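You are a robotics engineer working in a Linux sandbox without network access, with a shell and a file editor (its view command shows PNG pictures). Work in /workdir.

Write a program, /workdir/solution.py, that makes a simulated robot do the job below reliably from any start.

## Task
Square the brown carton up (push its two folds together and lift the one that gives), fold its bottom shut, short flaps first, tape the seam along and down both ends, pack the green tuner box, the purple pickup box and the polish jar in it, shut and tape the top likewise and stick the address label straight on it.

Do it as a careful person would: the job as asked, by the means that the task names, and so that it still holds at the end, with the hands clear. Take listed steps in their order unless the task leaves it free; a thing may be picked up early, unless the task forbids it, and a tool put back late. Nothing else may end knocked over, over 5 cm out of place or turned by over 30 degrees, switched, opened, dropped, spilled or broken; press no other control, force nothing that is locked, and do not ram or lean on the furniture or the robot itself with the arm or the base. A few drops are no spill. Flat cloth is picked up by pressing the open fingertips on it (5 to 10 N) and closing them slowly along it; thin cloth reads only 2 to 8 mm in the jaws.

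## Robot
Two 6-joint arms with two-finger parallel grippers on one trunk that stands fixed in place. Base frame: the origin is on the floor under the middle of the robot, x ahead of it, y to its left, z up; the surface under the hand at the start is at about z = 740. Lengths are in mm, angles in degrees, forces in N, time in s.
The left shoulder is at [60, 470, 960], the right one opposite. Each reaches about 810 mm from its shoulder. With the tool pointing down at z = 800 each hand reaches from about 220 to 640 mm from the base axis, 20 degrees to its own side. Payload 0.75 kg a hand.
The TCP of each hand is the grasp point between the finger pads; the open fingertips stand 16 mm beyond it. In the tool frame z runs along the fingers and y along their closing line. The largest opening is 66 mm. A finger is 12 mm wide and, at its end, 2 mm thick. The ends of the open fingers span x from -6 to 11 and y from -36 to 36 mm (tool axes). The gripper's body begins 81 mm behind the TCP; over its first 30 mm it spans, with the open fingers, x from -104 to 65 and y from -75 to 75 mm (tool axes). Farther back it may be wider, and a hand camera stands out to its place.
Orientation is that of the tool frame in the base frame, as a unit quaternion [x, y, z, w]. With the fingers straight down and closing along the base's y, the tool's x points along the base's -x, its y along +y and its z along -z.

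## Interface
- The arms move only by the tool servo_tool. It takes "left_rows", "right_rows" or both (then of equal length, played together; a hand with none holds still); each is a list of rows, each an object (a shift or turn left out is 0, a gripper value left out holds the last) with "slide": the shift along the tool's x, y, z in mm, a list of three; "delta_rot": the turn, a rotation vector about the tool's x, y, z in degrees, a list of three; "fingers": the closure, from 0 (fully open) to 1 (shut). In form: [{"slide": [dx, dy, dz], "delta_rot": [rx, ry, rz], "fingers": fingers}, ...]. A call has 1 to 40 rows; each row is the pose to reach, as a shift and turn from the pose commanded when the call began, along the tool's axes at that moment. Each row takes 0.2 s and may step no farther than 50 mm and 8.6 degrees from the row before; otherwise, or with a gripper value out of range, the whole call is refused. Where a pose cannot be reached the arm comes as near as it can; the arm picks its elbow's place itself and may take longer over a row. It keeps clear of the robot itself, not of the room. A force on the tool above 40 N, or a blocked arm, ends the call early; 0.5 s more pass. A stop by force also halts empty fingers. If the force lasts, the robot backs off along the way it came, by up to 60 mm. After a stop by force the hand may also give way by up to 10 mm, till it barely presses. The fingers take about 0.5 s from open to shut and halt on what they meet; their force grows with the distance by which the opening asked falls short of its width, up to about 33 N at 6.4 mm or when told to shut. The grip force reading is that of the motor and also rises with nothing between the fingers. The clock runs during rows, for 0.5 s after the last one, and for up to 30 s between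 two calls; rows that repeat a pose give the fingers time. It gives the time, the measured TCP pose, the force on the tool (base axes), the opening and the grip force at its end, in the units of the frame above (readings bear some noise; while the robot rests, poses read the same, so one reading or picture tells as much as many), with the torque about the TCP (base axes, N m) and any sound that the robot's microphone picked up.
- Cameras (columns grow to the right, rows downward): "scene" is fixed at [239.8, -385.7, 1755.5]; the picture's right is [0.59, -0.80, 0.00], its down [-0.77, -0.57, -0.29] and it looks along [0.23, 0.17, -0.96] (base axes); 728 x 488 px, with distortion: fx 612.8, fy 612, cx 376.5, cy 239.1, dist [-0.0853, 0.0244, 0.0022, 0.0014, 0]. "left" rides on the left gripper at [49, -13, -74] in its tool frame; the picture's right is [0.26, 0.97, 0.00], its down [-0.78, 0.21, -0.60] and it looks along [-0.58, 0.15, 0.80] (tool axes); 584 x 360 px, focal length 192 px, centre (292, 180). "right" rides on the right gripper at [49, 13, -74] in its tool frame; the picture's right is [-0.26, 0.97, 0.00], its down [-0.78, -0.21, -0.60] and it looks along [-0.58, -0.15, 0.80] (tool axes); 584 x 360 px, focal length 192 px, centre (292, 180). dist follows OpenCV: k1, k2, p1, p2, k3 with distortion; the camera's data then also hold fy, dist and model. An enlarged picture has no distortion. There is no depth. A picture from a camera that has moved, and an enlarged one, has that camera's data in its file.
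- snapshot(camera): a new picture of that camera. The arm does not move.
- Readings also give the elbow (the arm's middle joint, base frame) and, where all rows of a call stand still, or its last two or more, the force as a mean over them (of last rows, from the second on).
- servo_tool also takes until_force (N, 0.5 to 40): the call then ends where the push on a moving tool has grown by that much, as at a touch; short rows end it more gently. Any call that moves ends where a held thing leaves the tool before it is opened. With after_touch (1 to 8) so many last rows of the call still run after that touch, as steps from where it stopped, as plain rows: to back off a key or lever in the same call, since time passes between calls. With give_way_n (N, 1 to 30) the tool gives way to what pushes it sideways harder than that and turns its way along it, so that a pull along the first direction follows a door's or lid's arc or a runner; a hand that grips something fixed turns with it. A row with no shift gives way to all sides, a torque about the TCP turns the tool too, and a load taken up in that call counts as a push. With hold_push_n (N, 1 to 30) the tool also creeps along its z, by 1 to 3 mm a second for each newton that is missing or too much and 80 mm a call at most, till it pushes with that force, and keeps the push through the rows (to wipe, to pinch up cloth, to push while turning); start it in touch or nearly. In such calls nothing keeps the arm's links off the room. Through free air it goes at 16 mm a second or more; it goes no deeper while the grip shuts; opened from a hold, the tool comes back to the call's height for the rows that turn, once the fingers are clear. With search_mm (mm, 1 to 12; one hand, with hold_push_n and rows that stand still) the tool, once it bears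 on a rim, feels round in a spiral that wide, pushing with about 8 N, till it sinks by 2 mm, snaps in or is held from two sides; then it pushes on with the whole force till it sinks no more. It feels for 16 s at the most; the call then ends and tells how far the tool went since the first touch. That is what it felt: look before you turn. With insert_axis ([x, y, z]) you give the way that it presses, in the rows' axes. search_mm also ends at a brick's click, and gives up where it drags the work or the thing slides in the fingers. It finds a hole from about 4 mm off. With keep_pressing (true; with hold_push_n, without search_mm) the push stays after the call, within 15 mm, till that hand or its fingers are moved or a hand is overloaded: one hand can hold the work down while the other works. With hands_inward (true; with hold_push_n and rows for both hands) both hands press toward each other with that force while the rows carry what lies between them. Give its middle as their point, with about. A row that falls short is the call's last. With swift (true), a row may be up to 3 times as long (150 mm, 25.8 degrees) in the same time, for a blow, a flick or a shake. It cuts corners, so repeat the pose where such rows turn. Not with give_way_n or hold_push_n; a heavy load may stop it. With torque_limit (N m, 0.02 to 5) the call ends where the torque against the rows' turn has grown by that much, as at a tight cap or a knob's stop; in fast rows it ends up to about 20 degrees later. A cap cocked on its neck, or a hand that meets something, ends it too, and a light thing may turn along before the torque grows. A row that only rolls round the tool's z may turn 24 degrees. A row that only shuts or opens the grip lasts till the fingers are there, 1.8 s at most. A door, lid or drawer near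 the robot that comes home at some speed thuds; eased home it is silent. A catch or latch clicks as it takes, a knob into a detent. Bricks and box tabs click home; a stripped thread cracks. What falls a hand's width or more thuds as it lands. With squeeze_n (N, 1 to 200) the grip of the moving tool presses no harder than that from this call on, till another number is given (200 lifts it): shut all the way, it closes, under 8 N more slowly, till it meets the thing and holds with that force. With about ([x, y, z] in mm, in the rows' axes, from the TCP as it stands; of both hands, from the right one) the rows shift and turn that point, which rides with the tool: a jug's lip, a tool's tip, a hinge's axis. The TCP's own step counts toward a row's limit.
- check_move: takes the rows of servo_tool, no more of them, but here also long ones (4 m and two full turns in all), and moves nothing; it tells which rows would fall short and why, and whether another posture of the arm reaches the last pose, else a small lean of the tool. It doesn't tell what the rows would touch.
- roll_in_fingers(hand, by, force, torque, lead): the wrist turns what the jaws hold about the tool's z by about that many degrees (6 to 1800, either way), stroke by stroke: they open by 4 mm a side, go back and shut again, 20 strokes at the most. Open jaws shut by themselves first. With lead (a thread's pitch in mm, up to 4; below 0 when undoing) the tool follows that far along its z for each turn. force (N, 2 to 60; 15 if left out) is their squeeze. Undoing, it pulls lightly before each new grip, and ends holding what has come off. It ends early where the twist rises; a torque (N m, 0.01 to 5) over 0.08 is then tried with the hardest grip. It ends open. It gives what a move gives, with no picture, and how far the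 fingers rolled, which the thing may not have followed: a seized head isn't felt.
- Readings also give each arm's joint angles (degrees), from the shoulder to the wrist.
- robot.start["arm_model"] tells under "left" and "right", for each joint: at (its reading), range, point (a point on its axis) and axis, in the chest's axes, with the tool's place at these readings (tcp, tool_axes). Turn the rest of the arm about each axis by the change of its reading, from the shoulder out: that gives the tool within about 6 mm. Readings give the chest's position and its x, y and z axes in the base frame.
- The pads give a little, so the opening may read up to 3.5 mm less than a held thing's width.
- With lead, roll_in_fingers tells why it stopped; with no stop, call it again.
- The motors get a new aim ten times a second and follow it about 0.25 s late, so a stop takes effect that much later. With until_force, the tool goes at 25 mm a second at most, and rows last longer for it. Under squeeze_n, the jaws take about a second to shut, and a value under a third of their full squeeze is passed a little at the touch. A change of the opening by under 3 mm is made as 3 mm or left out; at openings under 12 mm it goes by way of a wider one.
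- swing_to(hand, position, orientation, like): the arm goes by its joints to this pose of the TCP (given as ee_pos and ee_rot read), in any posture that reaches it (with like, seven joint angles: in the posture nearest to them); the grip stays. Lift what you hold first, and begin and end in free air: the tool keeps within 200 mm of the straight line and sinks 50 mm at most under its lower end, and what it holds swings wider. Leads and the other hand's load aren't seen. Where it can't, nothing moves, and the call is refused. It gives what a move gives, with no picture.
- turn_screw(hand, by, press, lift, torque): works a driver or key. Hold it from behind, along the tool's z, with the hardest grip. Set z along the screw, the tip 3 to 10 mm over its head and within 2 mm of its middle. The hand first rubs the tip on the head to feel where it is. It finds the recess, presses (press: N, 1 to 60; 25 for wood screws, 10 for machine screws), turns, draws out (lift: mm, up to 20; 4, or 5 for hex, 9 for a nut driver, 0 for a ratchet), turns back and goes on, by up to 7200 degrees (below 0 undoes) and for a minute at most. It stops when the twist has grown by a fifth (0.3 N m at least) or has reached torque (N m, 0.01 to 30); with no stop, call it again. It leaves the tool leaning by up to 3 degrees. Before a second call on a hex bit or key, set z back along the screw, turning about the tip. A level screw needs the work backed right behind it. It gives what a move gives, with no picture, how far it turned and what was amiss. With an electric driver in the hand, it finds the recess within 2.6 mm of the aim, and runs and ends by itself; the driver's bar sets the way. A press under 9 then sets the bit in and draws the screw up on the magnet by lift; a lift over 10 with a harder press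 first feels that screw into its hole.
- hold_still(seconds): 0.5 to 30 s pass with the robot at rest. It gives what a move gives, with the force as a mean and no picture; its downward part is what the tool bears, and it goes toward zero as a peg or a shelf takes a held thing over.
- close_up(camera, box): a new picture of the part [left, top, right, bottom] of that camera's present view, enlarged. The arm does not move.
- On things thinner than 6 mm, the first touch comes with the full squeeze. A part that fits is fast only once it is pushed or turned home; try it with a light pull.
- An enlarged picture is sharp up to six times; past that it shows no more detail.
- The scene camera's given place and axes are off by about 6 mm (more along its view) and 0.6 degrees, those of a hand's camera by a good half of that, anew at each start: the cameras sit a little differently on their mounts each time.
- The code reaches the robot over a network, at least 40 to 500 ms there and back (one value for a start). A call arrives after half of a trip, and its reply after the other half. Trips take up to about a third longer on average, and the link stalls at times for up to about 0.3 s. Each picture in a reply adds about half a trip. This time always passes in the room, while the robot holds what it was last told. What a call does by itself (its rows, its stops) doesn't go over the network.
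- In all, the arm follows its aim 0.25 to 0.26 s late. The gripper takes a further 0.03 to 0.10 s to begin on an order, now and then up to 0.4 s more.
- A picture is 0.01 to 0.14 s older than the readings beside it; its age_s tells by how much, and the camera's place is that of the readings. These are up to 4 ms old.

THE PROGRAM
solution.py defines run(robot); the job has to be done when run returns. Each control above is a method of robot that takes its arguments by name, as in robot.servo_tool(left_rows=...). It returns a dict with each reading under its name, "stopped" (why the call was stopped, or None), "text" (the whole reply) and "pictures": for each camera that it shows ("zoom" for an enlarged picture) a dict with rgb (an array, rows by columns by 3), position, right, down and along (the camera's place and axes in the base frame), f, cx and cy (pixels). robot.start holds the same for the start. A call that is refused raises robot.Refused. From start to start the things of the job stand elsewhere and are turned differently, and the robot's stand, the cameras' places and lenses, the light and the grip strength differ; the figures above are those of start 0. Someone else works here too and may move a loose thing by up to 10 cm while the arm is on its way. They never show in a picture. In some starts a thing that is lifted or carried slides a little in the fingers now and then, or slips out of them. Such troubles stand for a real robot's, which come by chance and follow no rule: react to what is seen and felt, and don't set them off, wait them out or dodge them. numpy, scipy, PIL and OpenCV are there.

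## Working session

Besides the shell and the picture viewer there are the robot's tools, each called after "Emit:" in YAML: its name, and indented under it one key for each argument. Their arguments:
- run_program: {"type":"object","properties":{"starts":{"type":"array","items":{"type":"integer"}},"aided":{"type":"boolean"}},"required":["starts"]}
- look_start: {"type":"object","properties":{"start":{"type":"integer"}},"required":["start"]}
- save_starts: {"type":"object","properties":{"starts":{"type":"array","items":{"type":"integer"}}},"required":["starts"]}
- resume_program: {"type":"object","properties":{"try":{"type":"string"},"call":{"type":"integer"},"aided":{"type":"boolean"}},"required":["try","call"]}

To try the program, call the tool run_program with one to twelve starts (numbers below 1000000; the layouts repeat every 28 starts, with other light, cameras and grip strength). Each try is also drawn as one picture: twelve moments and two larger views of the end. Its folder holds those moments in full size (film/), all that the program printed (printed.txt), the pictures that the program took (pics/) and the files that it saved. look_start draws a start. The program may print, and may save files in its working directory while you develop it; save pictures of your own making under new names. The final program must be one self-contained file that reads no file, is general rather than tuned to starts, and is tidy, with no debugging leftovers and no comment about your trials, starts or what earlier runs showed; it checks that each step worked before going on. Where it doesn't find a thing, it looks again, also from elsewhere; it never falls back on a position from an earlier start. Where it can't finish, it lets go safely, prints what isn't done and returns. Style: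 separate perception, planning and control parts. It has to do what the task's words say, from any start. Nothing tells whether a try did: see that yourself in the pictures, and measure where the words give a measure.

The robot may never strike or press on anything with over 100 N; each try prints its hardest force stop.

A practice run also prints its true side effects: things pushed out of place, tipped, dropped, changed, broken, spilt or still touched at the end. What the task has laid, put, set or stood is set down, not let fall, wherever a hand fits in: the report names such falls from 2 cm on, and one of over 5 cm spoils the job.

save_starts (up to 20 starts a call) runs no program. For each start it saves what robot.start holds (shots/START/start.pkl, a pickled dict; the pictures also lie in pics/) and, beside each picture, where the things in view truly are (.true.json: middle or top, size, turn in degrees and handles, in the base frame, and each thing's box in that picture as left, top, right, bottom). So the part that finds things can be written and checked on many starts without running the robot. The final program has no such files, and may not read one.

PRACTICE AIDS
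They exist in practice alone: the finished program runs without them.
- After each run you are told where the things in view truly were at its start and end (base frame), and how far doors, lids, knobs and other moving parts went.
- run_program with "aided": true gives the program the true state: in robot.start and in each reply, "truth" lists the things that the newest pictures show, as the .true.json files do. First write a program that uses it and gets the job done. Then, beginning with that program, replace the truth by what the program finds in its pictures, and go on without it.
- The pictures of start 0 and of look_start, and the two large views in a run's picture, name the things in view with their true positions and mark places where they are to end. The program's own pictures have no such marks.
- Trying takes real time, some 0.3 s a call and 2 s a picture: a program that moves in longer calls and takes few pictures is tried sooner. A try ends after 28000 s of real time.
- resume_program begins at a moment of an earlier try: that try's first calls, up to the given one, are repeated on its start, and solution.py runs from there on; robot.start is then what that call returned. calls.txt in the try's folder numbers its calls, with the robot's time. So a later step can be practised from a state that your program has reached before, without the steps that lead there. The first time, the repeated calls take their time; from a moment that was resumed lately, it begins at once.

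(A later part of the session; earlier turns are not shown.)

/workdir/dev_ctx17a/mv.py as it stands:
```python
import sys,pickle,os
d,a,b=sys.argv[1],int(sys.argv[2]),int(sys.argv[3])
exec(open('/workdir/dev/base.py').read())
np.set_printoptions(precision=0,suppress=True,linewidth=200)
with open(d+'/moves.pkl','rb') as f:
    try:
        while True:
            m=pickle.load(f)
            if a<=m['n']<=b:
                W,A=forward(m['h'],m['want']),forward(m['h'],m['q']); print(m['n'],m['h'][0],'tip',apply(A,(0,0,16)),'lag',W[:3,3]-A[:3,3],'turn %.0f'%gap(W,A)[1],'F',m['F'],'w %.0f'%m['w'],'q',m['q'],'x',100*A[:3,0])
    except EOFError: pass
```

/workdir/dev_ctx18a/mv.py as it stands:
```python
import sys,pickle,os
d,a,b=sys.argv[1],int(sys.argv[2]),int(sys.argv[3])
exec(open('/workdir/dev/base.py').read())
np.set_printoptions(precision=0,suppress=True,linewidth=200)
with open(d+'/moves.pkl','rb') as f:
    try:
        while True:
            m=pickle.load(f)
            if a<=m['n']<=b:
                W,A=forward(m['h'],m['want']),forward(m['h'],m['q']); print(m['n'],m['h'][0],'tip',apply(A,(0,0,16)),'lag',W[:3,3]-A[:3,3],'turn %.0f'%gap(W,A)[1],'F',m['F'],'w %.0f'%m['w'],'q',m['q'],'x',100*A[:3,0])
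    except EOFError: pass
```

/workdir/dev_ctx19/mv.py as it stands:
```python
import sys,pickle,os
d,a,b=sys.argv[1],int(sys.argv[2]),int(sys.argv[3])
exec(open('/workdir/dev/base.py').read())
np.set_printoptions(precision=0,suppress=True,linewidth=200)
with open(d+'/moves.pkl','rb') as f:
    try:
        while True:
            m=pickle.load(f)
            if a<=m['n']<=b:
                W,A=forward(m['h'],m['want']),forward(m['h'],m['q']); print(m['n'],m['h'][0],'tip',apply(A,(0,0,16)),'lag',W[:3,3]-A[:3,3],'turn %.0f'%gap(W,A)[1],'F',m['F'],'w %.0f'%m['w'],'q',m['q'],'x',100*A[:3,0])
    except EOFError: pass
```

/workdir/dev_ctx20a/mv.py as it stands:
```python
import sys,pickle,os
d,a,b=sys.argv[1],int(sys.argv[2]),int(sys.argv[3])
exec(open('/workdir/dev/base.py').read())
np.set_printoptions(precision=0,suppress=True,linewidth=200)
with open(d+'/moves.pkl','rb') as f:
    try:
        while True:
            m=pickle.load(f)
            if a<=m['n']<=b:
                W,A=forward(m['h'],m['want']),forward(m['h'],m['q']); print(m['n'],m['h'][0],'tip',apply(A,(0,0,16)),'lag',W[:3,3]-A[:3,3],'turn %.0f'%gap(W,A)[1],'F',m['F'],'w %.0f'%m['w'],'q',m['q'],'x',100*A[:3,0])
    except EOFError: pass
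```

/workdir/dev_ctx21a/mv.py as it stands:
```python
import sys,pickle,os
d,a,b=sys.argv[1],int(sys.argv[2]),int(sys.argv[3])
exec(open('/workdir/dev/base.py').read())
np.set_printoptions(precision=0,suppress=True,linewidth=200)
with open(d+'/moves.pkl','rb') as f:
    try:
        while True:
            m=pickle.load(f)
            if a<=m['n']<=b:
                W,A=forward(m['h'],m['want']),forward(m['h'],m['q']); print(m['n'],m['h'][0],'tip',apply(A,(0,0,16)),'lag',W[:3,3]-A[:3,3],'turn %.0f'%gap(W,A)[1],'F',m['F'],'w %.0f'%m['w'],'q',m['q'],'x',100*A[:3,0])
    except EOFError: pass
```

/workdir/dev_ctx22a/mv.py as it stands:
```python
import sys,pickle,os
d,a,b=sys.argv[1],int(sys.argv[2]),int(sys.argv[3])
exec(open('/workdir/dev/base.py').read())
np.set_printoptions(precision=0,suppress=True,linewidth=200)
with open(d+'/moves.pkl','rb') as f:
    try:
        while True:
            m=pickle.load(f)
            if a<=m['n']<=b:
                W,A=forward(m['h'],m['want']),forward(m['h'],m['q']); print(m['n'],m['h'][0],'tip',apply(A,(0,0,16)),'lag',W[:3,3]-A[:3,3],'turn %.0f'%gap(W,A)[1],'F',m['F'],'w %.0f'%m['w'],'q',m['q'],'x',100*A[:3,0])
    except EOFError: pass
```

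```bash
cd /workdir && sed -n 575,830p dev/job.py
```

```text
        self.follow_carton()
        H = self.carton.hinge('front')
        H = shifted(H, (self.rig.at('left') - high_pinch(H, front, 0, 0))[:3, 3] @ H[:3, 0] * H[:3, 0])
        self.flatten('left', H, front, [(a, a, CARD) for a in range(0, 56, 6)] + FLATTENING + STRADDLING, 19)
        self.carton.values[5] = 90

    def close_flaps(self):
        """Folds the short flaps and then the long ones; the left hand stays on the seam."""
        rig, blocks = self.rig, self.blocks('carton')
        if self.carton.z == Carton.TOP_UP:
            self.open_flap('front')
        spot = plan_work(self.carton.z, blocks, self.carton.values[:2])
        there = standing(spot, self.carton.z)
        back, pin = best(BACK_GRASPS, lambda g: back_flap_cost(there, g, blocks), 'fold the back flap', 12), plan_pin(there, blocks)
        hold, way = best(FRONT_GRASPS, lambda g: front_flap_cost(there, g, blocks), 'fold the front flap', 12), plan_high_pinch(there, pin, blocks)
        grasp = self.take_right(spot, arm_blocks('left', posture('left', back_flap_path(there, back)[0]))[2:])
        self.pull_square(there, back, grasp)
        self.spread('left', 'back', back)
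        self.fold_right(grasp)
        self.take_flap('right', 'back', lambda: (best(BACK_HOLDS, lambda g: holding_cost(self.carton, g, blocks), 'hold the carton', 12), ()), FROM_NEAR)
        self.fold_left(back)
        self.leave_flap('right', FROM_NEAR)
        self.pin_right(pin)
        self.fold_long(self.hand_over(back, pin, way), way, hold)
        seam, clear = rig.goal('left'), rig.goal('right') @ pose(-35 * Z)
        if rig.arm['left'].lag[2] < -3.5:
            rig.move('left', seam, push=-12 * Z)
        rig.move('right', shifted(rig.goal('right'), 2 * Z), push=0 * Z)
        rig.move('right', clear, shifted(clear, 60 * Z), mm=12)
        self.busy.remove('right')
        self.press_down('left', seam, 19, 22)

    def pick_gun(self):
        """Takes the tape gun up; gives the frame in which it was found lying."""
        rig, gun, arm, found = self.rig, self.things['tape gun'], self.rig.arm['right'], []
        for _ in range(2 * TRIES):
            before = gun.frame
            T = plan_gun(before, GUN_GRASP)
            self.travel('right', shifted(T, 110 * Z), 0.2, [T])
            if not self.see('right', gun) or gap(before, gun.frame)[0] > 20 or gap(before, gun.frame)[1] > 10:
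                continue
            T, self.on_gun, found = gun.frame @ inv(before) @ T, GUN_GRASP, found + [gun.frame]
            if rig.lower('right', *(shifted(T, height * Z) for height in (45, 20, 0))):
                arm.load, arm.point = [(3, apply(inv(GUN_GRASP), (-15, -8, 0)), 3 * Z)], apply(inv(GUN_GRASP), ROLLER)
                self.held['right'] = apply(inv(GUN_GRASP), GUN)
                rig.grip('right', 1)
                if self.lift('right', GUN_WIDTH, [shifted(T, 110 * Z)]):
                    return found[0]
            rig.move('right', shifted(T, 110 * Z))
        raise Trouble('the tape gun could not be taken up')

    def take_gun(self, U):
        """Brings the tape gun to the carton's right end; gives the frame in which it lay."""
        found, path = [], gun_path(U, TAPE_START + TAPE_OVER + TAPE_MIDDLE + TAPE_ALONG)
        for _ in range(TRIES):
            found.append(self.pick_gun())
            if self.carry('right', self.things['tape gun'], GUN_WIDTH, gun_pose(U, *GUN_SHOWN[0]), path):
                return found[0]
        raise Trouble('the tape gun keeps slipping')

    def return_gun(self, home):
        gun = self.things['tape gun']
        for _ in range(TRIES):
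            T = plan_gun(home, self.on_gun)
            if self.carry('right', gun, GUN_WIDTH, shifted(T, 110 * Z), [T]):
                self.put('right', T, 0.2)
                gun.values, gun.z = vec(*home[:2, 3], heading(home[:, 0])), TABLE
                self.see('right', gun)
            shift, turn = gap(gun.frame, home)
            if shift < 22 and turn < 14:
                return
            self.pick_gun()
        raise Trouble('the tape gun could not be put back')

    def see_gun(self, U):
        """Shows the gun to the cameras beside the carton's right end, to learn how it lies in the fingers."""
        rig = self.rig
        for row in GUN_SHOWN:
            rig.move('right', gun_pose(U, *row, self.on_gun), mm=15)
            views = [self.sight.view(camera) for camera in ('left', 'scene')]
            for view in views:
                view.hide(self.carton.solids, 3)
            grasp, agreement = fit_gun(views, rig.at('right'), self.on_gun)
            if agreement > 0.35:
                self.on_gun = grasp
                return
        raise Trouble('the tape gun is not to be seen in the hand')

    def heard(self, sound):
        return bool(re.search(r'heard:.*\b' + sound, self.rig.reply['text']))

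    def roll(self, U, rows, step=6.0):
        """Takes the roller through some rows."""
        arm, tool = self.rig.arm['right'], pose(-ROLLER) @ self.on_gun
        path, pushes = [arm.goal @ inv(tool)], [arm.push]
        for x, z, lean, along, up in rows:
            T, push = gun_pose(U, x, z, lean, pose(ROLLER)), U[:3, :3] @ vec(along, 0, up)
            n = max(len(line(path[-1], T, step, 4)), int(np.linalg.norm(push - pushes[-1]) / 3) + 1)
            path += [blend(path[-1], T, (i + 1) / n) for i in range(n)]
            pushes += list(np.linspace(pushes[-1], push, n + 1)[1:])
        self.rig.play({'right': [T @ tool for T in path[1:]]}, push={'right': pushes[1:]}, loose=True)

    def roller(self, U):
        return apply(inv(U) @ self.rig.at('right') @ inv(self.on_gun), ROLLER)

    def feel_wall(self, U, row, slack):
        """Presses the roller on an end wall; gives the seam's frame, set right by where that wall is met."""
        self.roll(U, [row], 4)
        for most in (8, 4):
            off = self.roller(U)[0] - row[0]
            if abs(off) < slack:
                break
            U = shifted(U, np.clip(off, -most, most) * U[:3, 0])
            self.roll(U, [row], 4)
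        return U

    def start_tape(self, U):
        """Presses the tape's end on the right end wall, and rolls up that wall."""
        rig = self.rig
        rig.move('right', *gun_path(U, TAPE_START, self.on_gun), mm=15, push=0 * Z)
        rig.trim('right')
        for _ in range(3):
            self.roll(U, [(*TAPE_UP[0][:3], 0, 0)], 4)
            U = self.feel_wall(U, TAPE_UP[0], 3.5)
            self.roll(U, TAPE_UP[1:], 4)
            if self.heard('rip'):
                return U
            self.roll(U, TAPE_AGAIN)
            U = shifted(U, 4 * U[:3, 0])
        raise Trouble('the tape would not catch')

    def climb_on(self, U):
        """Takes the roller over the right end's edge, against the tape's pull, and on to the seam's middle."""
        for lift in (0, 7, 14):
            self.roll(shifted(U, lift * Z), TAPE_OVER[:-1])
            self.roll(U, TAPE_OVER[-1:])
            x, _, z = self.roller(U)
            if x > TAPE_OVER[-1][0] - 2 and z > 3:
                return self.roll(U, TAPE_MIDDLE)
        raise Trouble('the tape gun does not get onto the seam')

    def climb_off(self, U):
        """Rolls on till the roller has sunk over the left end's edge; gives the seam's frame, set right by that edge."""
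        self.roll(U, TAPE_ALONG[1:], 7)
        x, *rest = TAPE_ALONG[-1]
        top = self.roller(U)[2]
        while self.roller(U)[2] > top - 4.5 and x < 150:
            top, x = max(top, self.roller(U)[2]), x + 4
            self.roll(U, [(x, *rest)])
        U = shifted(U, (self.roller(U)[0] - TAPE_DOWN[0][0]) * U[:3, 0])
        for _ in range(4):
            self.roll(U, TAPE_DOWN[:1], 4)
            if self.roller(U)[2] < TAPE_DOWN[0][1] + 3:
                break
            U = shifted(U, 4 * U[:3, 0])
        return U

    def end_tape(self, U):
        """Rolls down the left end wall and cuts the tape."""
        for attempt in range(3):
            if attempt:
                U = shifted(U, -4 * U[:3, 0])
                self.roll(U, TAPE_DOWN[1:2], 4)
            U = self.feel_wall(U, TAPE_DOWN[1], 2.5)
            self.roll(U, TAPE_DOWN[2:], 4)
            if self.heard('rip') and self.roller(U)[0] > TAPE_DOWN[-1][0] - 6.5:
                break
        for row in TAPE_CUT:
            self.roll(U, [row])
            if self.heard('snap'):
                break
        self.rig.move('right', shifted(self.rig.goal('right'), 25 * U[:3, 0] + 10 * Z), push=0 * Z, mm=8)
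        self.rig.move('right', *gun_path(U, TAPE_OFF, self.on_gun), mm=20)
        self.rig.arm['right'].bias[:] = 0

    def hold_seam(self):
        """The left hand presses on both long flaps at the seam's left end."""
        blocks = self.blocks('carton')
        grasp = best(FRONT_GRASPS, lambda g: front_flap_cost(self.carton, g, blocks), 'hold the seam', 12)
        T = high_pinch(self.carton.hinge('front'), grasp, *STRADDLING[-1])
        self.travel('left', shifted(T, 40 * Z), 1 - STRADDLING[-1][2] / 66, [T])
        self.busy.append('left')
        self.rig.move('left', shifted(T, 10 * Z), mm=15)
        self.press_down('left', T, 19, 22)

    def steady(self, point, way):
        """The left hand goes from the seam to press on the back flap beside the gun's way."""
        rig = self.rig
        over, near, on = (reaching(self.carton.seam, np.add(point, d), way) for d in ((20, -10, 25), (0, 0, 6), (0, 0, -2)))
        rig.move('left', shifted(rig.goal('left'), 10 * Z), push=0 * Z, mm=3)
        rig.move('left', shifted(rig.goal('left'), 10 * Z + 25 * self.carton.seam[:3, 0]), mm=15)
        rig.move('left', over, near, fingers=1)
        rig.move('left', on, mm=2, push=-16 * Z)

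    def lay_tape(self):
        """Draws a strip from the right end wall to the left one. The left hand stays on the seam till the tape holds it."""
        rig, U = self.rig, self.carton.seam
        steadying = plan_steadying(self.carton, self.blocks('carton'))
        if 'left' not in self.busy:
            self.hold_seam()
        home = self.take_gun(U)
        self.see_gun(U)
        self.climb_on(self.start_tape(U))
        self.steady(*steadying)
        self.roll(U, TAPE_ALONG[:1])
        self.follow_carton(apply(rig.at('right') @ inv(self.on_gun), ROLL), apply(rig.at('right') @ inv(self.on_gun), STRIP))
        self.end_tape(self.climb_off(self.carton.seam))
        self.busy.remove('left')
        rig.move('left', shifted(rig.goal('left'), 50 * Z), push=0 * Z)
        self.return_gun(home)

    def tape(self):
        """Tapes the seam, till the cameras see the tape all along it and down both ends."""
        self.watch('right')
        self.see_carton()
        for _ in range(3):
            self.lay_tape()
            for hand in HANDS:
                self.face(hand, heading(-SIDE[hand] * self.carton.seam[:3, 0]), 32)
            self.see_carton(1.0)
            if tape_is_whole(self.views, self.carton):
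                return
            self.slide_back()
        self.flaws.append('the tape was not seen all along a seam and down both of its ends')

    def turn_over(self):
        """Takes the carton between both hands, rolls it over and sets it down on its bottom."""
        rig = self.rig
        for _ in range(TRIES):
            spot, rows, grasps = plan_turning(self.carton, self.blocks('carton'))
            for hand in HANDS:
                path = carrying_path(rows, hand, *grasps[hand])
                self.travel(hand, path[0], 0, path[1:])
            if self.see_carton(1.0):
                break
        start = self.carton.frame @ pose(R=rot(X, 180)) @ BALANCE
        rows = [(blend(start, rows[0][0], min(1, i / 20)) @ inv(rows[0][0]) @ M, a, b) for i, (M, a, b) in enumerate(rows)]
        paths = {h: carrying_path(rows, h, *grasps[h])[1:-1] for h in HANDS}
        inward = {h: np.array([-SIDE[h] * M[:3, 0] for M, _, _ in rows]) for h in HANDS}
        rig.both(*(shifted(paths[h][0], -16 * inward[h][0]) for h in HANDS), mm=15)
        rig.both(*(paths[h][0] for h in HANDS), mm=4)
        rig.play({h: paths[h][:1] * 4 for h in HANDS}, push={h: SQUEEZE * inward[h][0] for h in HANDS})
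        for a, b in ((1, 21), (21, 29), (29, 61), (61, 73)):
            rig.play({h: paths[h][a:b] for h in HANDS}, push={h: SQUEEZE * inward[h][a:b] for h in HANDS}, loose=True)
        for height in (22, 14, 7, 1, -4):
            rig.both(*(shifted(paths[h][-1], height * Z) for h in HANDS), mm=4, loose=True)
            if sum(rig.arm[h].lag[2] for h in HANDS) < -12:
                break
        ends = {h: shifted(rig.goal(h), -rig.arm[h].lag[2] * Z) for h in HANDS}
        rig.both(*(shifted(ends[h], -12 * inward[h][-1]) for h in HANDS), mm=3, push=dict.fromkeys(HANDS, 0 * Z), loose=True)
        rig.both(*(shifted(ends[h], -20 * inward[h][-1] + 45 * Z) for h in HANDS), mm=15)
        self.things['carton'] = standing(spot, Carton.TOP_UP)
        self.watch(*HANDS)
        self.see_carton()

    def set_in(self, thing, spot, grasp, turn):
```

```bash
cd /workdir && python3 dev/mv.py runs/105_start232 276 290; python3 dev/mv.py runs/105_start237 290 300
```

```text
276 r tip [ 288.   26. 1076.] lag [-0.  0.  2.] turn 1 F [ -1. -21.  -4.] w 22 q [ 86.  35.  54. -62.  93.  34.] x [-36. -80. -49.]
277 r tip [ 287.   29. 1076.] lag [-1.  0.  2.] turn 1 F [ -1. -22.  -4.] w 22 q [ 86.  36.  53. -62.  93.  34.] x [-36. -79. -49.]
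278 r tip [ 281.   35. 1069.] lag [ 4. -2.  9.] turn 2 F [ -0. -22. -10.] w 21 q [ 87.  37.  51. -62.  94.  35.] x [-36. -79. -50.]
279 r tip [ 274.   56. 1045.] lag [-1. -0. -2.] turn 1 F [ -0. -27.  -9.] w 22 q [ 88.  47.  41. -67.  98.  29.] x [-34. -84. -43.]
280 r tip [ 276.   55. 1034.] lag [-4.  3. -3.] turn 2 F [-2. -7. -4.] w 22 q [ 88.  49.  40. -68.  99.  29.] x [-34. -85. -40.]
281 r tip [ 282.   47. 1004.] lag [-6.  3.  3.] turn 1 F [-2. 31. -3.] w 22 q [ 87.  46.  51. -66.  95.  37.] x [-35. -83. -43.]
282 r tip [ 294.   22. 1024.] lag [-5.  2.  5.] turn 1 F [ 0. 25. -3.] w 22 q [ 85.  34.  64. -60.  87.  45.] x [-39. -75. -53.]
283 r tip [ 279.   46. 1040.] lag [-1.  1. -2.] turn 1 F [ -1. -24.  -9.] w 22 q [ 86.  38.  54. -60.  90.  42.] x [-38. -74. -55.]
284 r tip [ 291.   22. 1155.] lag [-1.  0.  2.] turn 0 F [  1.   1. -11.] w 22 q [ 85.  34.  37. -59.  97.  26.] x [-40. -71. -58.]
285 l tip [ 407. -112.  984.] lag [1. 3. 3.] turn 0 F [ 0. -2. -6.] w 0 q [ 46.  47.  48.  58.  60. -78.] x [ 12.  49. -87.]
288 r tip [ 530. -553.  943.] lag [ 1. -0.  1.] turn 0 F [ 4. -1. -5.] w 66 q [-20.   4. 123.  81.  23.  77.] x [58. 17. 80.]
289 r tip [ 248.  -77. 1009.] lag [-0. -1. -3.] turn 1 F [-2. -7. -3.] w 66 q [65.  1. 97. -1. 62. -1.] x [-38. -86. -33.]
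290 r tip [ 244.   23. 1032.] lag [-3.  5. -4.] turn 2 F [-1.  2. -1.] w 22 q [ 92.  31.  76. -71.  87.  43.] x [-15. -89. -43.]
291 r tip [ 244.   21. 1026.] lag [-2.  4.  2.] turn 2 F [-6. 24. -5.] w 22 q [ 92.  31.  77. -71.  87.  44.] x [-15. -90. -42.]
292 r tip [ 245.   19. 1027.] lag [-1.  3.  2.] turn 2 F [-6. 23. -5.] w 22 q [ 92.  30.  77. -71.  86.  44.] x [-15. -89. -42.]
293 r tip [ 252.   11. 1003.] lag [-3.  5.  1.] turn 2 F [-5. 22. -5.] w 23 q [ 91.  29.  82. -70.  82.  50.] x [-17. -87. -46.]
294 r tip [ 268.  -10. 1023.] lag [-1.  3.  2.] turn 1 F [-4. 19. -4.] w 23 q [ 88.  20.  90. -65.  74.  53.] x [-22. -79. -57.]
295 r tip [ 251.   12. 1040.] lag [ 1.  2. -5.] turn 1 F [  1. -16.  -6.] w 23 q [ 90.  22.  83. -64.  77.  51.] x [-21. -78. -58.]
296 r tip [ 268.   -8. 1153.] lag [-0.  0. -0.] turn 1 F [ -0.   1. -11.] w 23 q [ 87.  15.  70. -59.  82.  34.] x [-24. -76. -61.]
297 l tip [ 407. -109.  988.] lag [ 2.  1. -2.] turn 0 F [-0.  1. -5.] w 0 q [ 48.  49.  39.  43.  65. -64.] x [ 14.  63. -77.]
300 r tip [ 534. -502.  938.] lag [ 0. -0. -0.] turn 0 F [ 3.  1. -4.] w 66 q [-12.   4. 123.  70.  20.  94.] x [63. 14. 76.]
```

```bash
cd /workdir && for s in 227 232 237 239; do echo == $s; grep -n -i -B3 -A6 "left the tool" runs/105_start$s/log.txt | cut -c1-330 | head -40; done; ls runs/105_start232 runs/105_start232/film
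```

```text
== 227
199-  gun #564 U-36 144,-3,-56 phi 36 lag -5,-2,-12 w 24
200-  gun #565 U-36 147,-2,-63 phi 39 lag -7,-3,-11 w 24
201-plan reach the tape gun 5 0.1
202:   !569 stopped in row 40 (right hand): the held thing left the tool; the commanded pose is now the measured one < travel carry return_gun lay_tape
203-    569 heard: thud
204-   locate #574 tape gun False -78,96,-69
205-   locate #575 tape gun False -78,96,-69
206-   locate #577 tape gun False -78,96,-69
207-   locate #578 tape gun False -78,96,-69
208-  LOST tape gun 577,-611,1006
== 232
90-  gun #281 U-3 131,-2,-49 phi 56 lag 5,4,3 w 22 rip
91-  gun #282 U-3 130,-1,-51 phi 45 lag 4,4,5 w 22 snap
92-plan reach the tape gun 5 0.1
93:   !287 stopped in row 15 (right hand): the held thing left the tool; the commanded pose is now the measured one < travel carry return_gun lay_tape
94-    287 heard: thud
95-   locate #291 tape gun False -97,30,-34
96-   locate #292 tape gun False -97,30,-34
97-   locate #294 tape gun False -97,30,-34
98-   locate #295 tape gun False -97,30,-34
99-   locate #297 tape gun False -97,30,-34
== 237
92-  gun #293 U-6 132,3,-49 phi 55 lag 5,-1,1 w 23 rip
93-  gun #294 U-6 133,2,-49 phi 44 lag 3,-1,2 w 23 snap
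94-plan reach the tape gun 5 0.2
95:   !299 stopped in row 19 (right hand): the held thing left the tool; the commanded pose is now the measured one < travel carry return_gun lay_tape
96-    299 heard: thud
97-   locate #304 tape gun False 40,56,22
98-   locate #305 tape gun False 40,56,22
99-   locate #307 tape gun False 40,56,22
100-   locate #308 tape gun False 40,56,22
101-   locate #310 tape gun False 40,56,22
== 239
5-plan reach the polish j (0,0,26 0) 0.0
6-[put] #56 t=123 | L 10,0,901 lag 0,0,2 F 1,1,-6 w 66 q 96,26,80,0,74,96
7-plan reach the purple p (0,0,26 0) 0.0
8:   !64 stopped in row 8 (left hand): the held thing left the tool; the commanded pose is now the measured one < lift pick store
9-   locate #73 purple pickup box False -2,3,4
10-   fallen purple pickup box (90.0, 52.0, 38.0)  -2,2,0
11-plan reach the purple p (0,0,26 0) 0.0
12:   !81 stopped in row 7 (left hand): the held thing left the tool; the commanded pose is now the measured one < lift pick store
13-   locate #90 purple pickup box False -2,3,4
14-   fallen purple pickup box (90.0, 52.0, 38.0)  -2,2,1
15-plan reach the purple p (0,0,26 0) 0.0
16-[put] #103 t=203 | L 10,84,902 lag 0,-2,1 F 1,0,-7 w 66 q 98,11,104,0,65,98
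17-     ~ clear_table done #104 t=203 cpu 5: C 414,-246,742 y-96.0 t0; wall -
18-plan find room for the  413,-243,740 1.6
--
229-  gun #635 U-5 133,4,-48 phi 56 lag 4,-2,1 w 23 rip snap rip
230-  gun #636 U-5 133,4,-48 phi 44 lag 3,-2,1 w 23 rip snap
231-plan reach the tape gun 0 0.0
232:   !641 stopped in row 5 (right hand): the held thing left the tool; the commanded pose is now the measured one < travel carry return_gun lay_tape
233-    641 heard: thud
234-   locate #645 tape gun False 68,53,-34
235-   locate #646 tape gun False 68,53,-34
236-   locate #648 tape gun False 68,53,-34
237-   locate #649 tape gun False 68,53,-34
238-   locate #651 tape gun False 68,53,-34
runs/105_start232:
calls.txt
film
film.png
log.txt
moves.pkl
notes.txt
pics
printed.txt
solution.py
states.pkl

runs/105_start232/film:
00_0s.png
01_61s.png
02_102s.png
03_170s.png
04_246s.png
05_307s.png
06_377s.png
07_412s.png
08_452s.png
09_478s.png
10_527s.png
11_537s.png
```

```bash
cd /workdir && cat dev/base.py
```

```text
import copy
import re
from itertools import accumulate

import numpy as np
import cv2
from scipy.optimize import least_squares
from scipy.spatial.transform import Rotation

HANDS = ('left', 'right')
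SIDE = {'left': 1.0, 'right': -1.0}
TABLE = 740.0
X, Y, Z = np.eye(3)


def vec(*a):
    return np.array(a, float)


def unit(v):
    v = np.asarray(v, float)
    return v / np.linalg.norm(v)


def rot(axis, deg):
    return Rotation.from_rotvec(unit(axis) * np.radians(deg)).as_matrix()


def rotvec(R):
    return np.degrees(Rotation.from_matrix(R).as_rotvec())


def from_rotvec(v):
    return Rotation.from_rotvec(np.radians(v)).as_matrix()


def pose(p=(0, 0, 0), R=None):
    T = np.eye(4)
    T[:3, 3] = p
    if R is not None:
        T[:3, :3] = R
    return T


def inv(T):
    return pose(-T[:3, :3].T @ T[:3, 3], T[:3, :3].T)


def apply(T, P):
    return np.asarray(P, float) @ T[:3, :3].T + T[:3, 3]


def shifted(T, d):
    return pose(T[:3, 3] + d, T[:3, :3])


def aim(along, closing):
    """Tool axes with the fingers along one direction and the jaws' line nearest to another."""
    z = unit(along)
    y = unit(np.asarray(closing, float) - z * np.dot(closing, z))
    return np.column_stack([np.cross(y, z), y, z])


def blend(A, B, t):
    return pose(A[:3, 3] * (1 - t) + B[:3, 3] * t,
                A[:3, :3] @ from_rotvec(t * rotvec(A[:3, :3].T @ B[:3, :3])))


def gap(A, B):
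    return np.linalg.norm(A[:3, 3] - B[:3, 3]), np.linalg.norm(rotvec(A[:3, :3].T @ B[:3, :3]))


LOW = vec(-175, -104, 2, -175, -105, -175)
HIGH = vec(107, 70, 178, 175, 126, 175)
UPPER, FORE, HAND = vec(60, 0, 300), 300.0, 200.0


def rz(d):
    c, s = np.cos(np.radians(d)), np.sin(np.radians(d))
    return np.array([[c, -s, 0], [s, c, 0], [0, 0, 1.0]])


def ry(d):
    c, s = np.cos(np.radians(d)), np.sin(np.radians(d))
    return np.array([[c, 0, s], [0, 1.0, 0], [-s, 0, c]])


def links(hand, q):
    """Frames of the upper arm, the forearm, the wrist and the tool."""
    s = SIDE[hand]
    base = rz(-s * q[0])
    upper = pose((60, 470 * s, 960), base @ ry(q[1]))
    fore = pose(apply(upper, UPPER), base @ ry(q[1] + q[2]))
    wrist = pose(apply(fore, (0, 0, FORE)), fore[:3, :3] @ rz(-s * q[3]) @ ry(q[4]))
    tool = pose(apply(wrist, (0, 0, HAND)), wrist[:3, :3] @ rz(-s * q[5]))
    return upper, fore, wrist, tool


def forward(hand, q):
    return links(hand, q)[3]


def postures(hand, T):
    """Joint angles that give a tool pose, whether within the joints' ranges or not."""
    s = SIDE[hand]
    w = T[:3, 3] - HAND * T[:3, 2] - (60, 470 * s, 960)
    q1 = -s * np.degrees(np.arctan2(w[1], w[0]))
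    r, a = np.hypot(w[0], w[1]), np.linalg.norm(UPPER)
    d = np.hypot(r, w[2])
    c = (d * d - a * a - FORE * FORE) / (2 * a * FORE)
    if abs(c) > 1:
        return []
    bend = np.arccos(c)
    lean = np.arctan2(r, w[2]) - np.arctan2(FORE * np.sin(bend), a + FORE * np.cos(bend))
    crank = np.arctan2(UPPER[0], UPPER[2])
    q2, q3 = np.degrees(lean - crank), np.degrees(bend + crank)
    M = (rz(-s * q1) @ ry(q2 + q3)).T @ T[:3, :3]
    out = []
    for k in (1, -1):
        q5 = k * np.degrees(np.arccos(np.clip(M[2, 2], -1, 1)))
        q4 = np.degrees(np.arctan2(k * M[1, 2], k * M[0, 2]))
        q6 = np.degrees(np.arctan2(k * M[2, 1], -k * M[2, 0]))
        out.append(vec(q1, q2, q3, -s * q4, q5, -s * q6))
    return out


def margin(q):
    return float(np.min(np.minimum(q - LOW, HIGH - q)))


def posture(hand, T):
    """The joint angles for a tool pose, with the wrist bent the usual way if its ranges allow."""
    for q in postures(hand, T):
        if margin(q) > 0:
            return q
    raise Trouble('the %s hand cannot reach' % hand)


def line(A, B, mm=30.0, deg=7.0):
    d, a = gap(A, B)
    n = max(1, int(np.ceil(max(d / mm, a / deg))))
    return [blend(A, B, (i + 1) / n) for i in range(n)]


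class Trouble(Exception):
    """A step that did not work."""


def follow(hand, path, q):
    """The joint angles along a path for an arm that begins at q; None where it is out of reach."""
    out = []
    for T in path:
        qs = postures(hand, T)
        if not qs:
            return None
        q = min(qs, key=lambda c: np.abs(c - q)[3:].sum())
        out.append(q)
    return np.array(out)


def nearest(hand, T, q):
    """The joint angles, not far from q, that give a pose; where it is just out of reach, those that come nearest to it."""
    low, high = np.maximum(LOW + 0.3, (-180, -180, 17, -180, -180, -180)), HIGH - 0.3
    exact = min(postures(hand, T), key=lambda c: np.abs(c - q)[3:].sum(), default=None)
    if exact is not None and (exact >= low).all() and (exact <= high).all() and np.abs(exact - q).max() < 90:
        return exact

    def miss(v):
        D = inv(T) @ forward(hand, v)
        return np.concatenate([apply(D, (0, 0, 16)) - (0, 0, 16), 3 * rotvec(D[:3, :3]), 0.02 * (v - q)])

    found = least_squares(miss, np.clip(q, low + 0.1, high - 0.1), bounds=(low, high), max_nfev=30)
    if np.linalg.norm(found.fun[:6]) > 60:
        raise Trouble('the %s hand cannot reach' % hand)
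    return found.x


STIFFNESS = vec(2.5, 5.0, 4.0, 1.0, 1.5, 0.5)


def torques(hand, q, loads):
    """Joint torques in N m from forces, each given as (link, point in the link's frame, force)."""
    frames, s = links(hand, q), SIDE[hand]
    upper, fore, wrist, tool = frames
    axes = np.array([-s * Z, upper[:3, 1], upper[:3, 1], -s * fore[:3, 2], wrist[:3, 1], -s * tool[:3, 2]])
    points = np.array([F[:3, 3] for F in (upper, upper, fore, wrist, wrist, tool)])
    total = np.zeros(6)
    for link, point, force in loads:
        n = (2, 4, 5, 6)[link]
        total[:n] += (axes * np.cross(apply(frames[link], point) - points, force)).sum(1)[:n] / 1000
    return total


WEIGHTS = [(0, (20, 0, 205), -7.75 * Z), (1, (0, 0, 186), -7.16 * Z), (2, (0, 0, 46), -1.13 * Z), (3, (-5, 0, -90), -5.89 * Z)]


def refined(hand, q, position):
    """Joint readings, made to agree with the finer reading of the hand's position."""
    p = forward(hand, q)[:3, 3]
    J = np.column_stack([(forward(hand, q + 0.1 * e)[:3, 3] - p) / 0.1 for e in np.eye(6)])
    return q + J.T @ np.linalg.solve(J @ J.T + np.eye(3), np.asarray(position, float) - p)


class Arm:
    """One arm: where it truly is, where it is wanted, and the order that makes up for offsets, sag and friction."""

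    def __init__(self, hand):
        self.hand = hand
        self.offset = np.zeros(6)
        self.bias = np.zeros(6)
        self.drag = np.zeros(6)
        self.push, self.point, self.load = np.zeros(3), vec(0, 0, 16), []
        self.read = self.want = self.sent = None
        self.in_step = False

    @property
    def q(self):
        return self.read + self.offset

    @property
    def at(self):
        return forward(self.hand, self.q)

    @property
    def goal(self):
        return forward(self.hand, self.want)

    @property
    def lag(self):
        return self.goal[:3, 3] - self.at[:3, 3]

    def stay(self):
        self.want, self.sent, self.drag, self.push = self.q, forward(self.hand, self.read), np.zeros(6), np.zeros(3)
        self.in_step = False

    def order(self, q, drag, push):
        weight = torques(self.hand, q, WEIGHTS)
        sag = vec(0, 0.17, -0.1, 0, 0, 0) - vec(0, 0.25, 0, 0.79, 1.0, 0) * weight
        friction = vec(0.2, 0.56 + 0.07 * abs(weight[1]), 0.4, 0.23, 0.24, 0.2)
        effort = torques(self.hand, q, [(3, self.point, push)] + self.load) / STIFFNESS
        return np.clip(q - self.offset + sag + effort + self.bias + drag * friction, LOW + 0.3, HIGH - 0.3)

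    def orders(self, qs, pushes):
        want, drag, out = self.want, self.drag, []
        for q, push in zip(qs, pushes):
            drag = np.clip(drag + (q - want) / 0.25, -1, 1)
            want = q
            out.append((want, drag, push, forward(self.hand, self.order(q, drag, push))))
        return out


class Rig:
    """The two arms, driven by true poses."""

    def __init__(self, robot):
        self.robot = robot
        self.arm = {h: Arm(h) for h in HANDS}
        self.take(robot.start)
        for arm in self.arm.values():
            arm.stay()

    def take(self, reply):
        short = re.search(r'.*out of reach.*', reply['text'])
        self.reply = reply = dict(reply, stopped=reply.get('stopped') or (short and short.group()))
        for h, arm in self.arm.items():
            arm.read = refined(h, np.delete(np.array(reply[h + '_joint angles'], float), 2), reply[h + '_ee_pos'])
            arm.force = np.array(reply.get(h + '_mean force', reply[h + '_force']), float)
            arm.width = reply[h + '_grip_width']
        return reply

    def goal(self, hand):
        return self.arm[hand].goal

    def at(self, hand):
        return self.arm[hand].at

    def play(self, paths, fingers=None, **options):
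        """Takes the hands through their poses, one pose a row."""
        joints = {h: list(accumulate(path, lambda q, T: nearest(h, T, q), initial=self.arm[h].want))[1:] for h, path in paths.items()}
        return self.drive(joints, fingers, **options)

    def drive(self, joints, fingers=None, push=None, loose=False, **options):
        """Plays joint angles; push gives the force that a hand is to exert at the end, or one for each row."""
        n, plan = max(len(qs) for qs in joints.values()), {}
        for h, qs in joints.items():
            arm = self.arm[h]
            forces = np.asarray((push or {}).get(h, arm.push), float)
            forces = np.linspace(arm.push, forces, n + 1)[1:] if forces.ndim == 1 else forces
            plan[h] = arm.orders(qs + qs[-1:] * (n - len(qs)), forces)
        grips = [{h: {'fingers': float(np.ravel(f)[min(i, np.size(f) - 1)])} for h, f in (fingers or {}).items()} for i in range(n)]
        first = 0
        while first < n:
            steps, last, rows = [], {h: self.arm[h].sent for h in plan}, {}
            for i in range(first, min(first + 40, n)):
                k = max(len(line(last[h], plan[h][i][3], 48.0, 8.3)) for h in plan)
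                steps += [(i, j + 1 == k, {h: blend(last[h], plan[h][i][3], (j + 1) / k) for h in plan}) for j in range(k)]
                last = steps[-1][2]
            for h in plan:
                moves = [(i, inv(self.arm[h].sent) @ sent[h]) for i, _, sent in steps[:40]]
                rows[h + '_rows'] = [{'slide': D[:3, 3].tolist(), 'delta_rot': rotvec(D[:3, :3]).tolist(), **grips[i].get(h, {})} for i, D in moves]
            reply = self.take(self.robot.servo_tool(**rows, **options))
            stop = reply['stopped'] or ''
            row = re.search(r'row (\d+)', stop)
            i, reached, sent = steps[min(int(row.group(1)) if row else 40, 40, len(steps)) - 1]
            first = i + reached
            for h in plan:
                self.arm[h].want, self.arm[h].drag, self.arm[h].push, self.arm[h].sent = *plan[h][i][:3], sent[h]
            if stop:
                self.recover(stop, plan)
                if not (loose and 'left the tool' in stop):
                    break
        self.reply = reply
        return reply

    def recover(self, stop, moving):
        """After a stop both arms are told to stay where they are: one that was not at fault takes up its push again."""
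        for h, arm in self.arm.items():
            if h + ' hand' in stop or list(moving) == [h]:
                arm.stay()
            elif 'out of reach' not in stop:
                arm.sent, arm.in_step = forward(h, arm.read), False
        for h, arm in self.arm.items():
            if h not in moving and arm.push.any() and 'out of reach' not in stop:
                self.drive({h: [arm.want]})

    def move(self, hand, *targets, mm=30.0, deg=7.0, fingers=None, push=None, **options):
        path = route(self.goal(hand), targets, mm, deg)
        return self.play({hand: path}, None if fingers is None else {hand: fingers}, push=None if push is None else {hand: push}, **options)

    def touch(self, hand, way, distance, give=4.0, step=3.0):
        """Steps on from free air till the hand stays behind by give; tells whether it met something."""
        arm, way = self.arm[hand], unit(way)
        least = np.inf
        for _ in range(int(np.ceil(distance / step))):
            self.move(hand, shifted(arm.goal, step * way))
            least = min(least, arm.lag @ way)
            if self.reply['stopped'] or arm.lag @ way > least + give:
                return True
        return False

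    def both(self, L, R, mm=30.0, deg=7.0, fingers=None, **options):
        ends = {'left': L, 'right': R}
        n = max(len(line(self.goal(h), T, mm, deg)) for h, T in ends.items())
        return self.play({h: [blend(self.goal(h), T, (i + 1) / n) for i in range(n)] for h, T in ends.items()}, fingers, **options)

    def grip(self, hand, closure, rows=3, **options):
        return self.drive({hand: [self.arm[hand].want] * rows}, {hand: closure}, **options)

    def swing(self, hand, q):
        arm = self.arm[hand]
        drag = np.clip((q - arm.q) / 0.25, -1, 1)
        order = arm.order(q, drag, np.zeros(3))
        T = forward(hand, order)
        try:
            reply = self.take(self.robot.swing_to(hand=hand, position=T[:3, 3].tolist(), like=np.insert(order, 2, 0.0).tolist(),
                                                  orientation=Rotation.from_matrix(T[:3, :3]).as_quat().tolist()))
        except self.robot.Refused:
            return arm.stay()
        arm.want, arm.drag, arm.push, arm.sent, arm.in_step = q, drag, np.zeros(3), T, True
        if reply['stopped']:
            arm.stay()

    def lower(self, hand, *targets, mm=15.0):
        """Takes a hand down from pose to pose while nothing is in its way; tells whether it got through."""
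        return all(not self.move(hand, T, mm=mm)['stopped'] and self.arm[hand].lag[2] > -9 for T in targets)

    def trim(self, hand):
        """In free air: takes what the arm still lags, as under a load, into its later orders."""
        arm = self.arm[hand]
        arm.bias = np.clip(arm.bias + arm.want - arm.q, -6, 6)


def route(A, targets, mm=30.0, deg=7.0):
    path = []
    for B in targets:
        path += line(A, B, mm, deg)
        A = B
    return path
```

```bash
cd /workdir && cat dev/geo.py; grep -n -A22 "^GUN_GRASP\|^def plan_gun" dev/plan.py | head -90
```

```text
def clearance(path, blocks, opening=66.0):
    points = hand_points(opening)
    points = np.vstack([apply(T, points) for T in path])
    return min([999.0] + [float(b.distance(points).min()) for b in blocks])


def ease(hand, path, flip=0):
    """How far, in degrees, an arm stays from its limits, its own body and a straight wrist along a path; below 0: out of reach."""
    first = postures(hand, path[0])
    qs = follow(hand, path, first[flip]) if first else None
    if qs is None or min(margin(q) for q in qs) < 0.5:
        return -99.0
    points = np.vstack([apply(T, hand_points()) for T in path])
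    own = np.hypot(points[:, 0] - 60, points[:, 1] - 470 * SIDE[hand]).min() - 95
    step = np.abs(np.diff(qs, axis=0)).max() if len(qs) > 1 else 0
    return min(min(margin(q) for q in qs), (qs[:, 2].min() - 18), 160 - qs[:, 2].max(), np.abs(qs[:, 4]).min() - 4,
               PLATFORM.distance(points).min() - 8, POST.distance(points).min(), own, 60 - step)


def way_round(hand, qa, qb, blocks, held=None, attempt=0):
    """Joint angles that take an arm from qa to qb clear of the obstacles."""
    room = 25.0 + 15 * attempt
    points = hand_points() if held is None else np.vstack([hand_points(), held])
    blocks = blocks + [TOP, PLATFORM, POST, column(hand)]

    def free(q):
        _, fore, _, tool = links(hand, q)
        P = np.vstack([apply(tool, points), apply(fore, FOREARM)])
        return np.array([b.distance(P).min() for b in blocks]), tool[:3, 3]

    (ca, pa), (cb, pb) = free(qa), free(qb)

    def steps(a, b):
        n = int(np.ceil(np.max(np.abs(b - a) / (3, 3, 4, 6, 6, 6)))) + 1
        return np.linspace(a, b, n + 1)[1:]

    def passable(a, b):
        qs = steps(a, b)
        for q in qs[np.argsort(np.arange(len(qs)) % 4, kind='stable')]:
            c, p = free(q)
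            need = np.minimum(room, np.minimum(ca + 0.15 * np.linalg.norm(p - pa), cb + 0.15 * np.linalg.norm(p - pb)) - 3)
            if (c < need).any():
                return False
        return True

    def length(qs):
        return np.linalg.norm(np.diff(qs, axis=0) * (1, 1, 1, 0.6, 0.6, 0.4), axis=1).sum()

    if passable(qa, qb):
        return list(steps(qa, qb))
    rng = np.random.default_rng(attempt)
    low, high = vec(-25, -45, 20, -150, 8, -172), vec(100, 68, 150, 150, 118, 172)
    for spread in (0.5, 1.0, 1.6):
        near = [[q] + [v for v in (np.clip(q + spread * rng.normal((0, -14, 0, 0, -8, 0), (16, 14, 14, 14, 22, 14)), low, high)
                                   for _ in range(30)) if passable(q, v)] for q in (qa, qb)]
        for way in sorted(([qa, a, b, qb] for a in near[0] for b in near[1]), key=length)[:150]:
            if passable(way[1], way[2]):
                return [q for a, b in zip(way, way[1:]) if a is not b for q in steps(a, b)]
    raise Trouble('the %s arm finds no way round' % hand)


def looking(hand, target, azimuth, down, distance, roll=0.0):
    """The pose in which a hand's camera sees a target beyond the fingertips, along the given direction."""
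    R = level(azimuth, down, roll) @ ry(9)
    return pose(np.asarray(target, float) - distance * direction(azimuth, down) - R @ vec(49, -13 * SIDE[hand], -74), R)


def bearing(hand, point):
    return heading(np.asarray(point)[:2] - (60, 470 * SIDE[hand]))


def shortfall(value, enough, least):
    """0 where a margin is enough, 1 where it is the least that will do, and steeply more below that."""
    return (max(enough - value, 0) / (enough - least)) ** 2


def strain(hand, path):
    return shortfall(ease(hand, path), 20, 3)


def best(options, cost, what, limit=4.0):
    """The option of the least cost, which has to be under the limit."""
    value, option = min(((cost(o), o) for o in options), key=lambda pair: pair[0], default=(np.inf, None))
    if value > limit:
        raise Trouble('no way to %s' % what)
    return option
328:GUN_GRASP = pose((-80, -22.5, -3), ry(-38) @ np.diag([1.0, -1, -1]))
329-
330-# The roller's way by the seam, in rows of x, z, the handle's lean, and the push along x and z.
331-GUN_SHOWN = [(-185, -20, -30), (-195, 20, -12), (-175, 30, -40)]
332-TAPE_START = [(-165, -46, -43, 0, 0), (-150, -46, -43, 0, 0)]
333-TAPE_UP = [(-135.5, -46, -43, 7, 0), (-135.5, -22, -43, 8, 2), (-135.5, 2, -42, 8, 3)]
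334-TAPE_AGAIN = [(-148, 2, -43, 0, 0), (-148, -46, -43, 0, 0)]
335-TAPE_OVER = [(-134, 14, -38, 6, 4), (-129, 24, -30, 5, 4), (-118, 22, -22, 5, 1), (-110, 17, -16, 5, -4), (-98, 15, -12, 4, -8)]
336-TAPE_MIDDLE = [(-40, 17, -12, 3, -10), (20, 17, -12, 3, -10), (19, 17, -12, 0, -10)]
337-TAPE_ALONG = [(45, 17, -4, 3, -10), (75, 16, 18, 3, -10), (100, 14, 42, 2, -9), (112, 13, 50, 1, -9)]
338-TAPE_DOWN = [(139.5, -7, 57, 0, -2), (135.5, -13, 60, -8, -3), (135.5, -30, 60, -8, -3), (135.5, -46, 56, -8, -3)]
339-TAPE_CUT = [(136, -47, 44, -5, -3), (138, -52, 37, -4, -3), (138, -60, 37, -4, -3), (138, -67, 37, -4, -3), (139, -74, 39, -4, -3)]
340-TAPE_OFF = [(168, -15, 40), (168, 30, 40), (145, 75, 40)]
341-
342-
343:def plan_gun(F, grasp):
344-    """The hand's pose on the lying gun, swivelled a little where the wrist needs that."""
345-    T = F @ pose(29 * Z) @ grasp
346-    options = {turn: pose(T[:3, 3], rz(turn) @ T[:3, :3]) for turn in (0, -5, 5, -10, 10, -14, 14)}
347-
348-    def cost(turn):
349-        T = options[turn]
350-        return strain('right', line(shifted(T, 120 * Z), T, 10)) + (turn / 16) ** 2
351-
352-    return options[best(options, cost, 'reach the tape gun', 12)]
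353-
354-
355-def gun_pose(U, x, z, lean, grasp=GUN_GRASP):
356-    """The tool pose that has the gun's roller at a point by the seam, its handle leaning toward the left end."""
357-    down = -(ry(lean) @ Z)
358-    R = np.column_stack([down, np.cross(Y, down), Y])
359-    return U @ pose(vec(x, 0, z) - R @ ROLLER, R) @ grasp
360-
361-
362-def gun_path(U, rows, grasp=GUN_GRASP):
363-    return [gun_pose(U, *row[:3], grasp) for row in rows]
364-
365-
```

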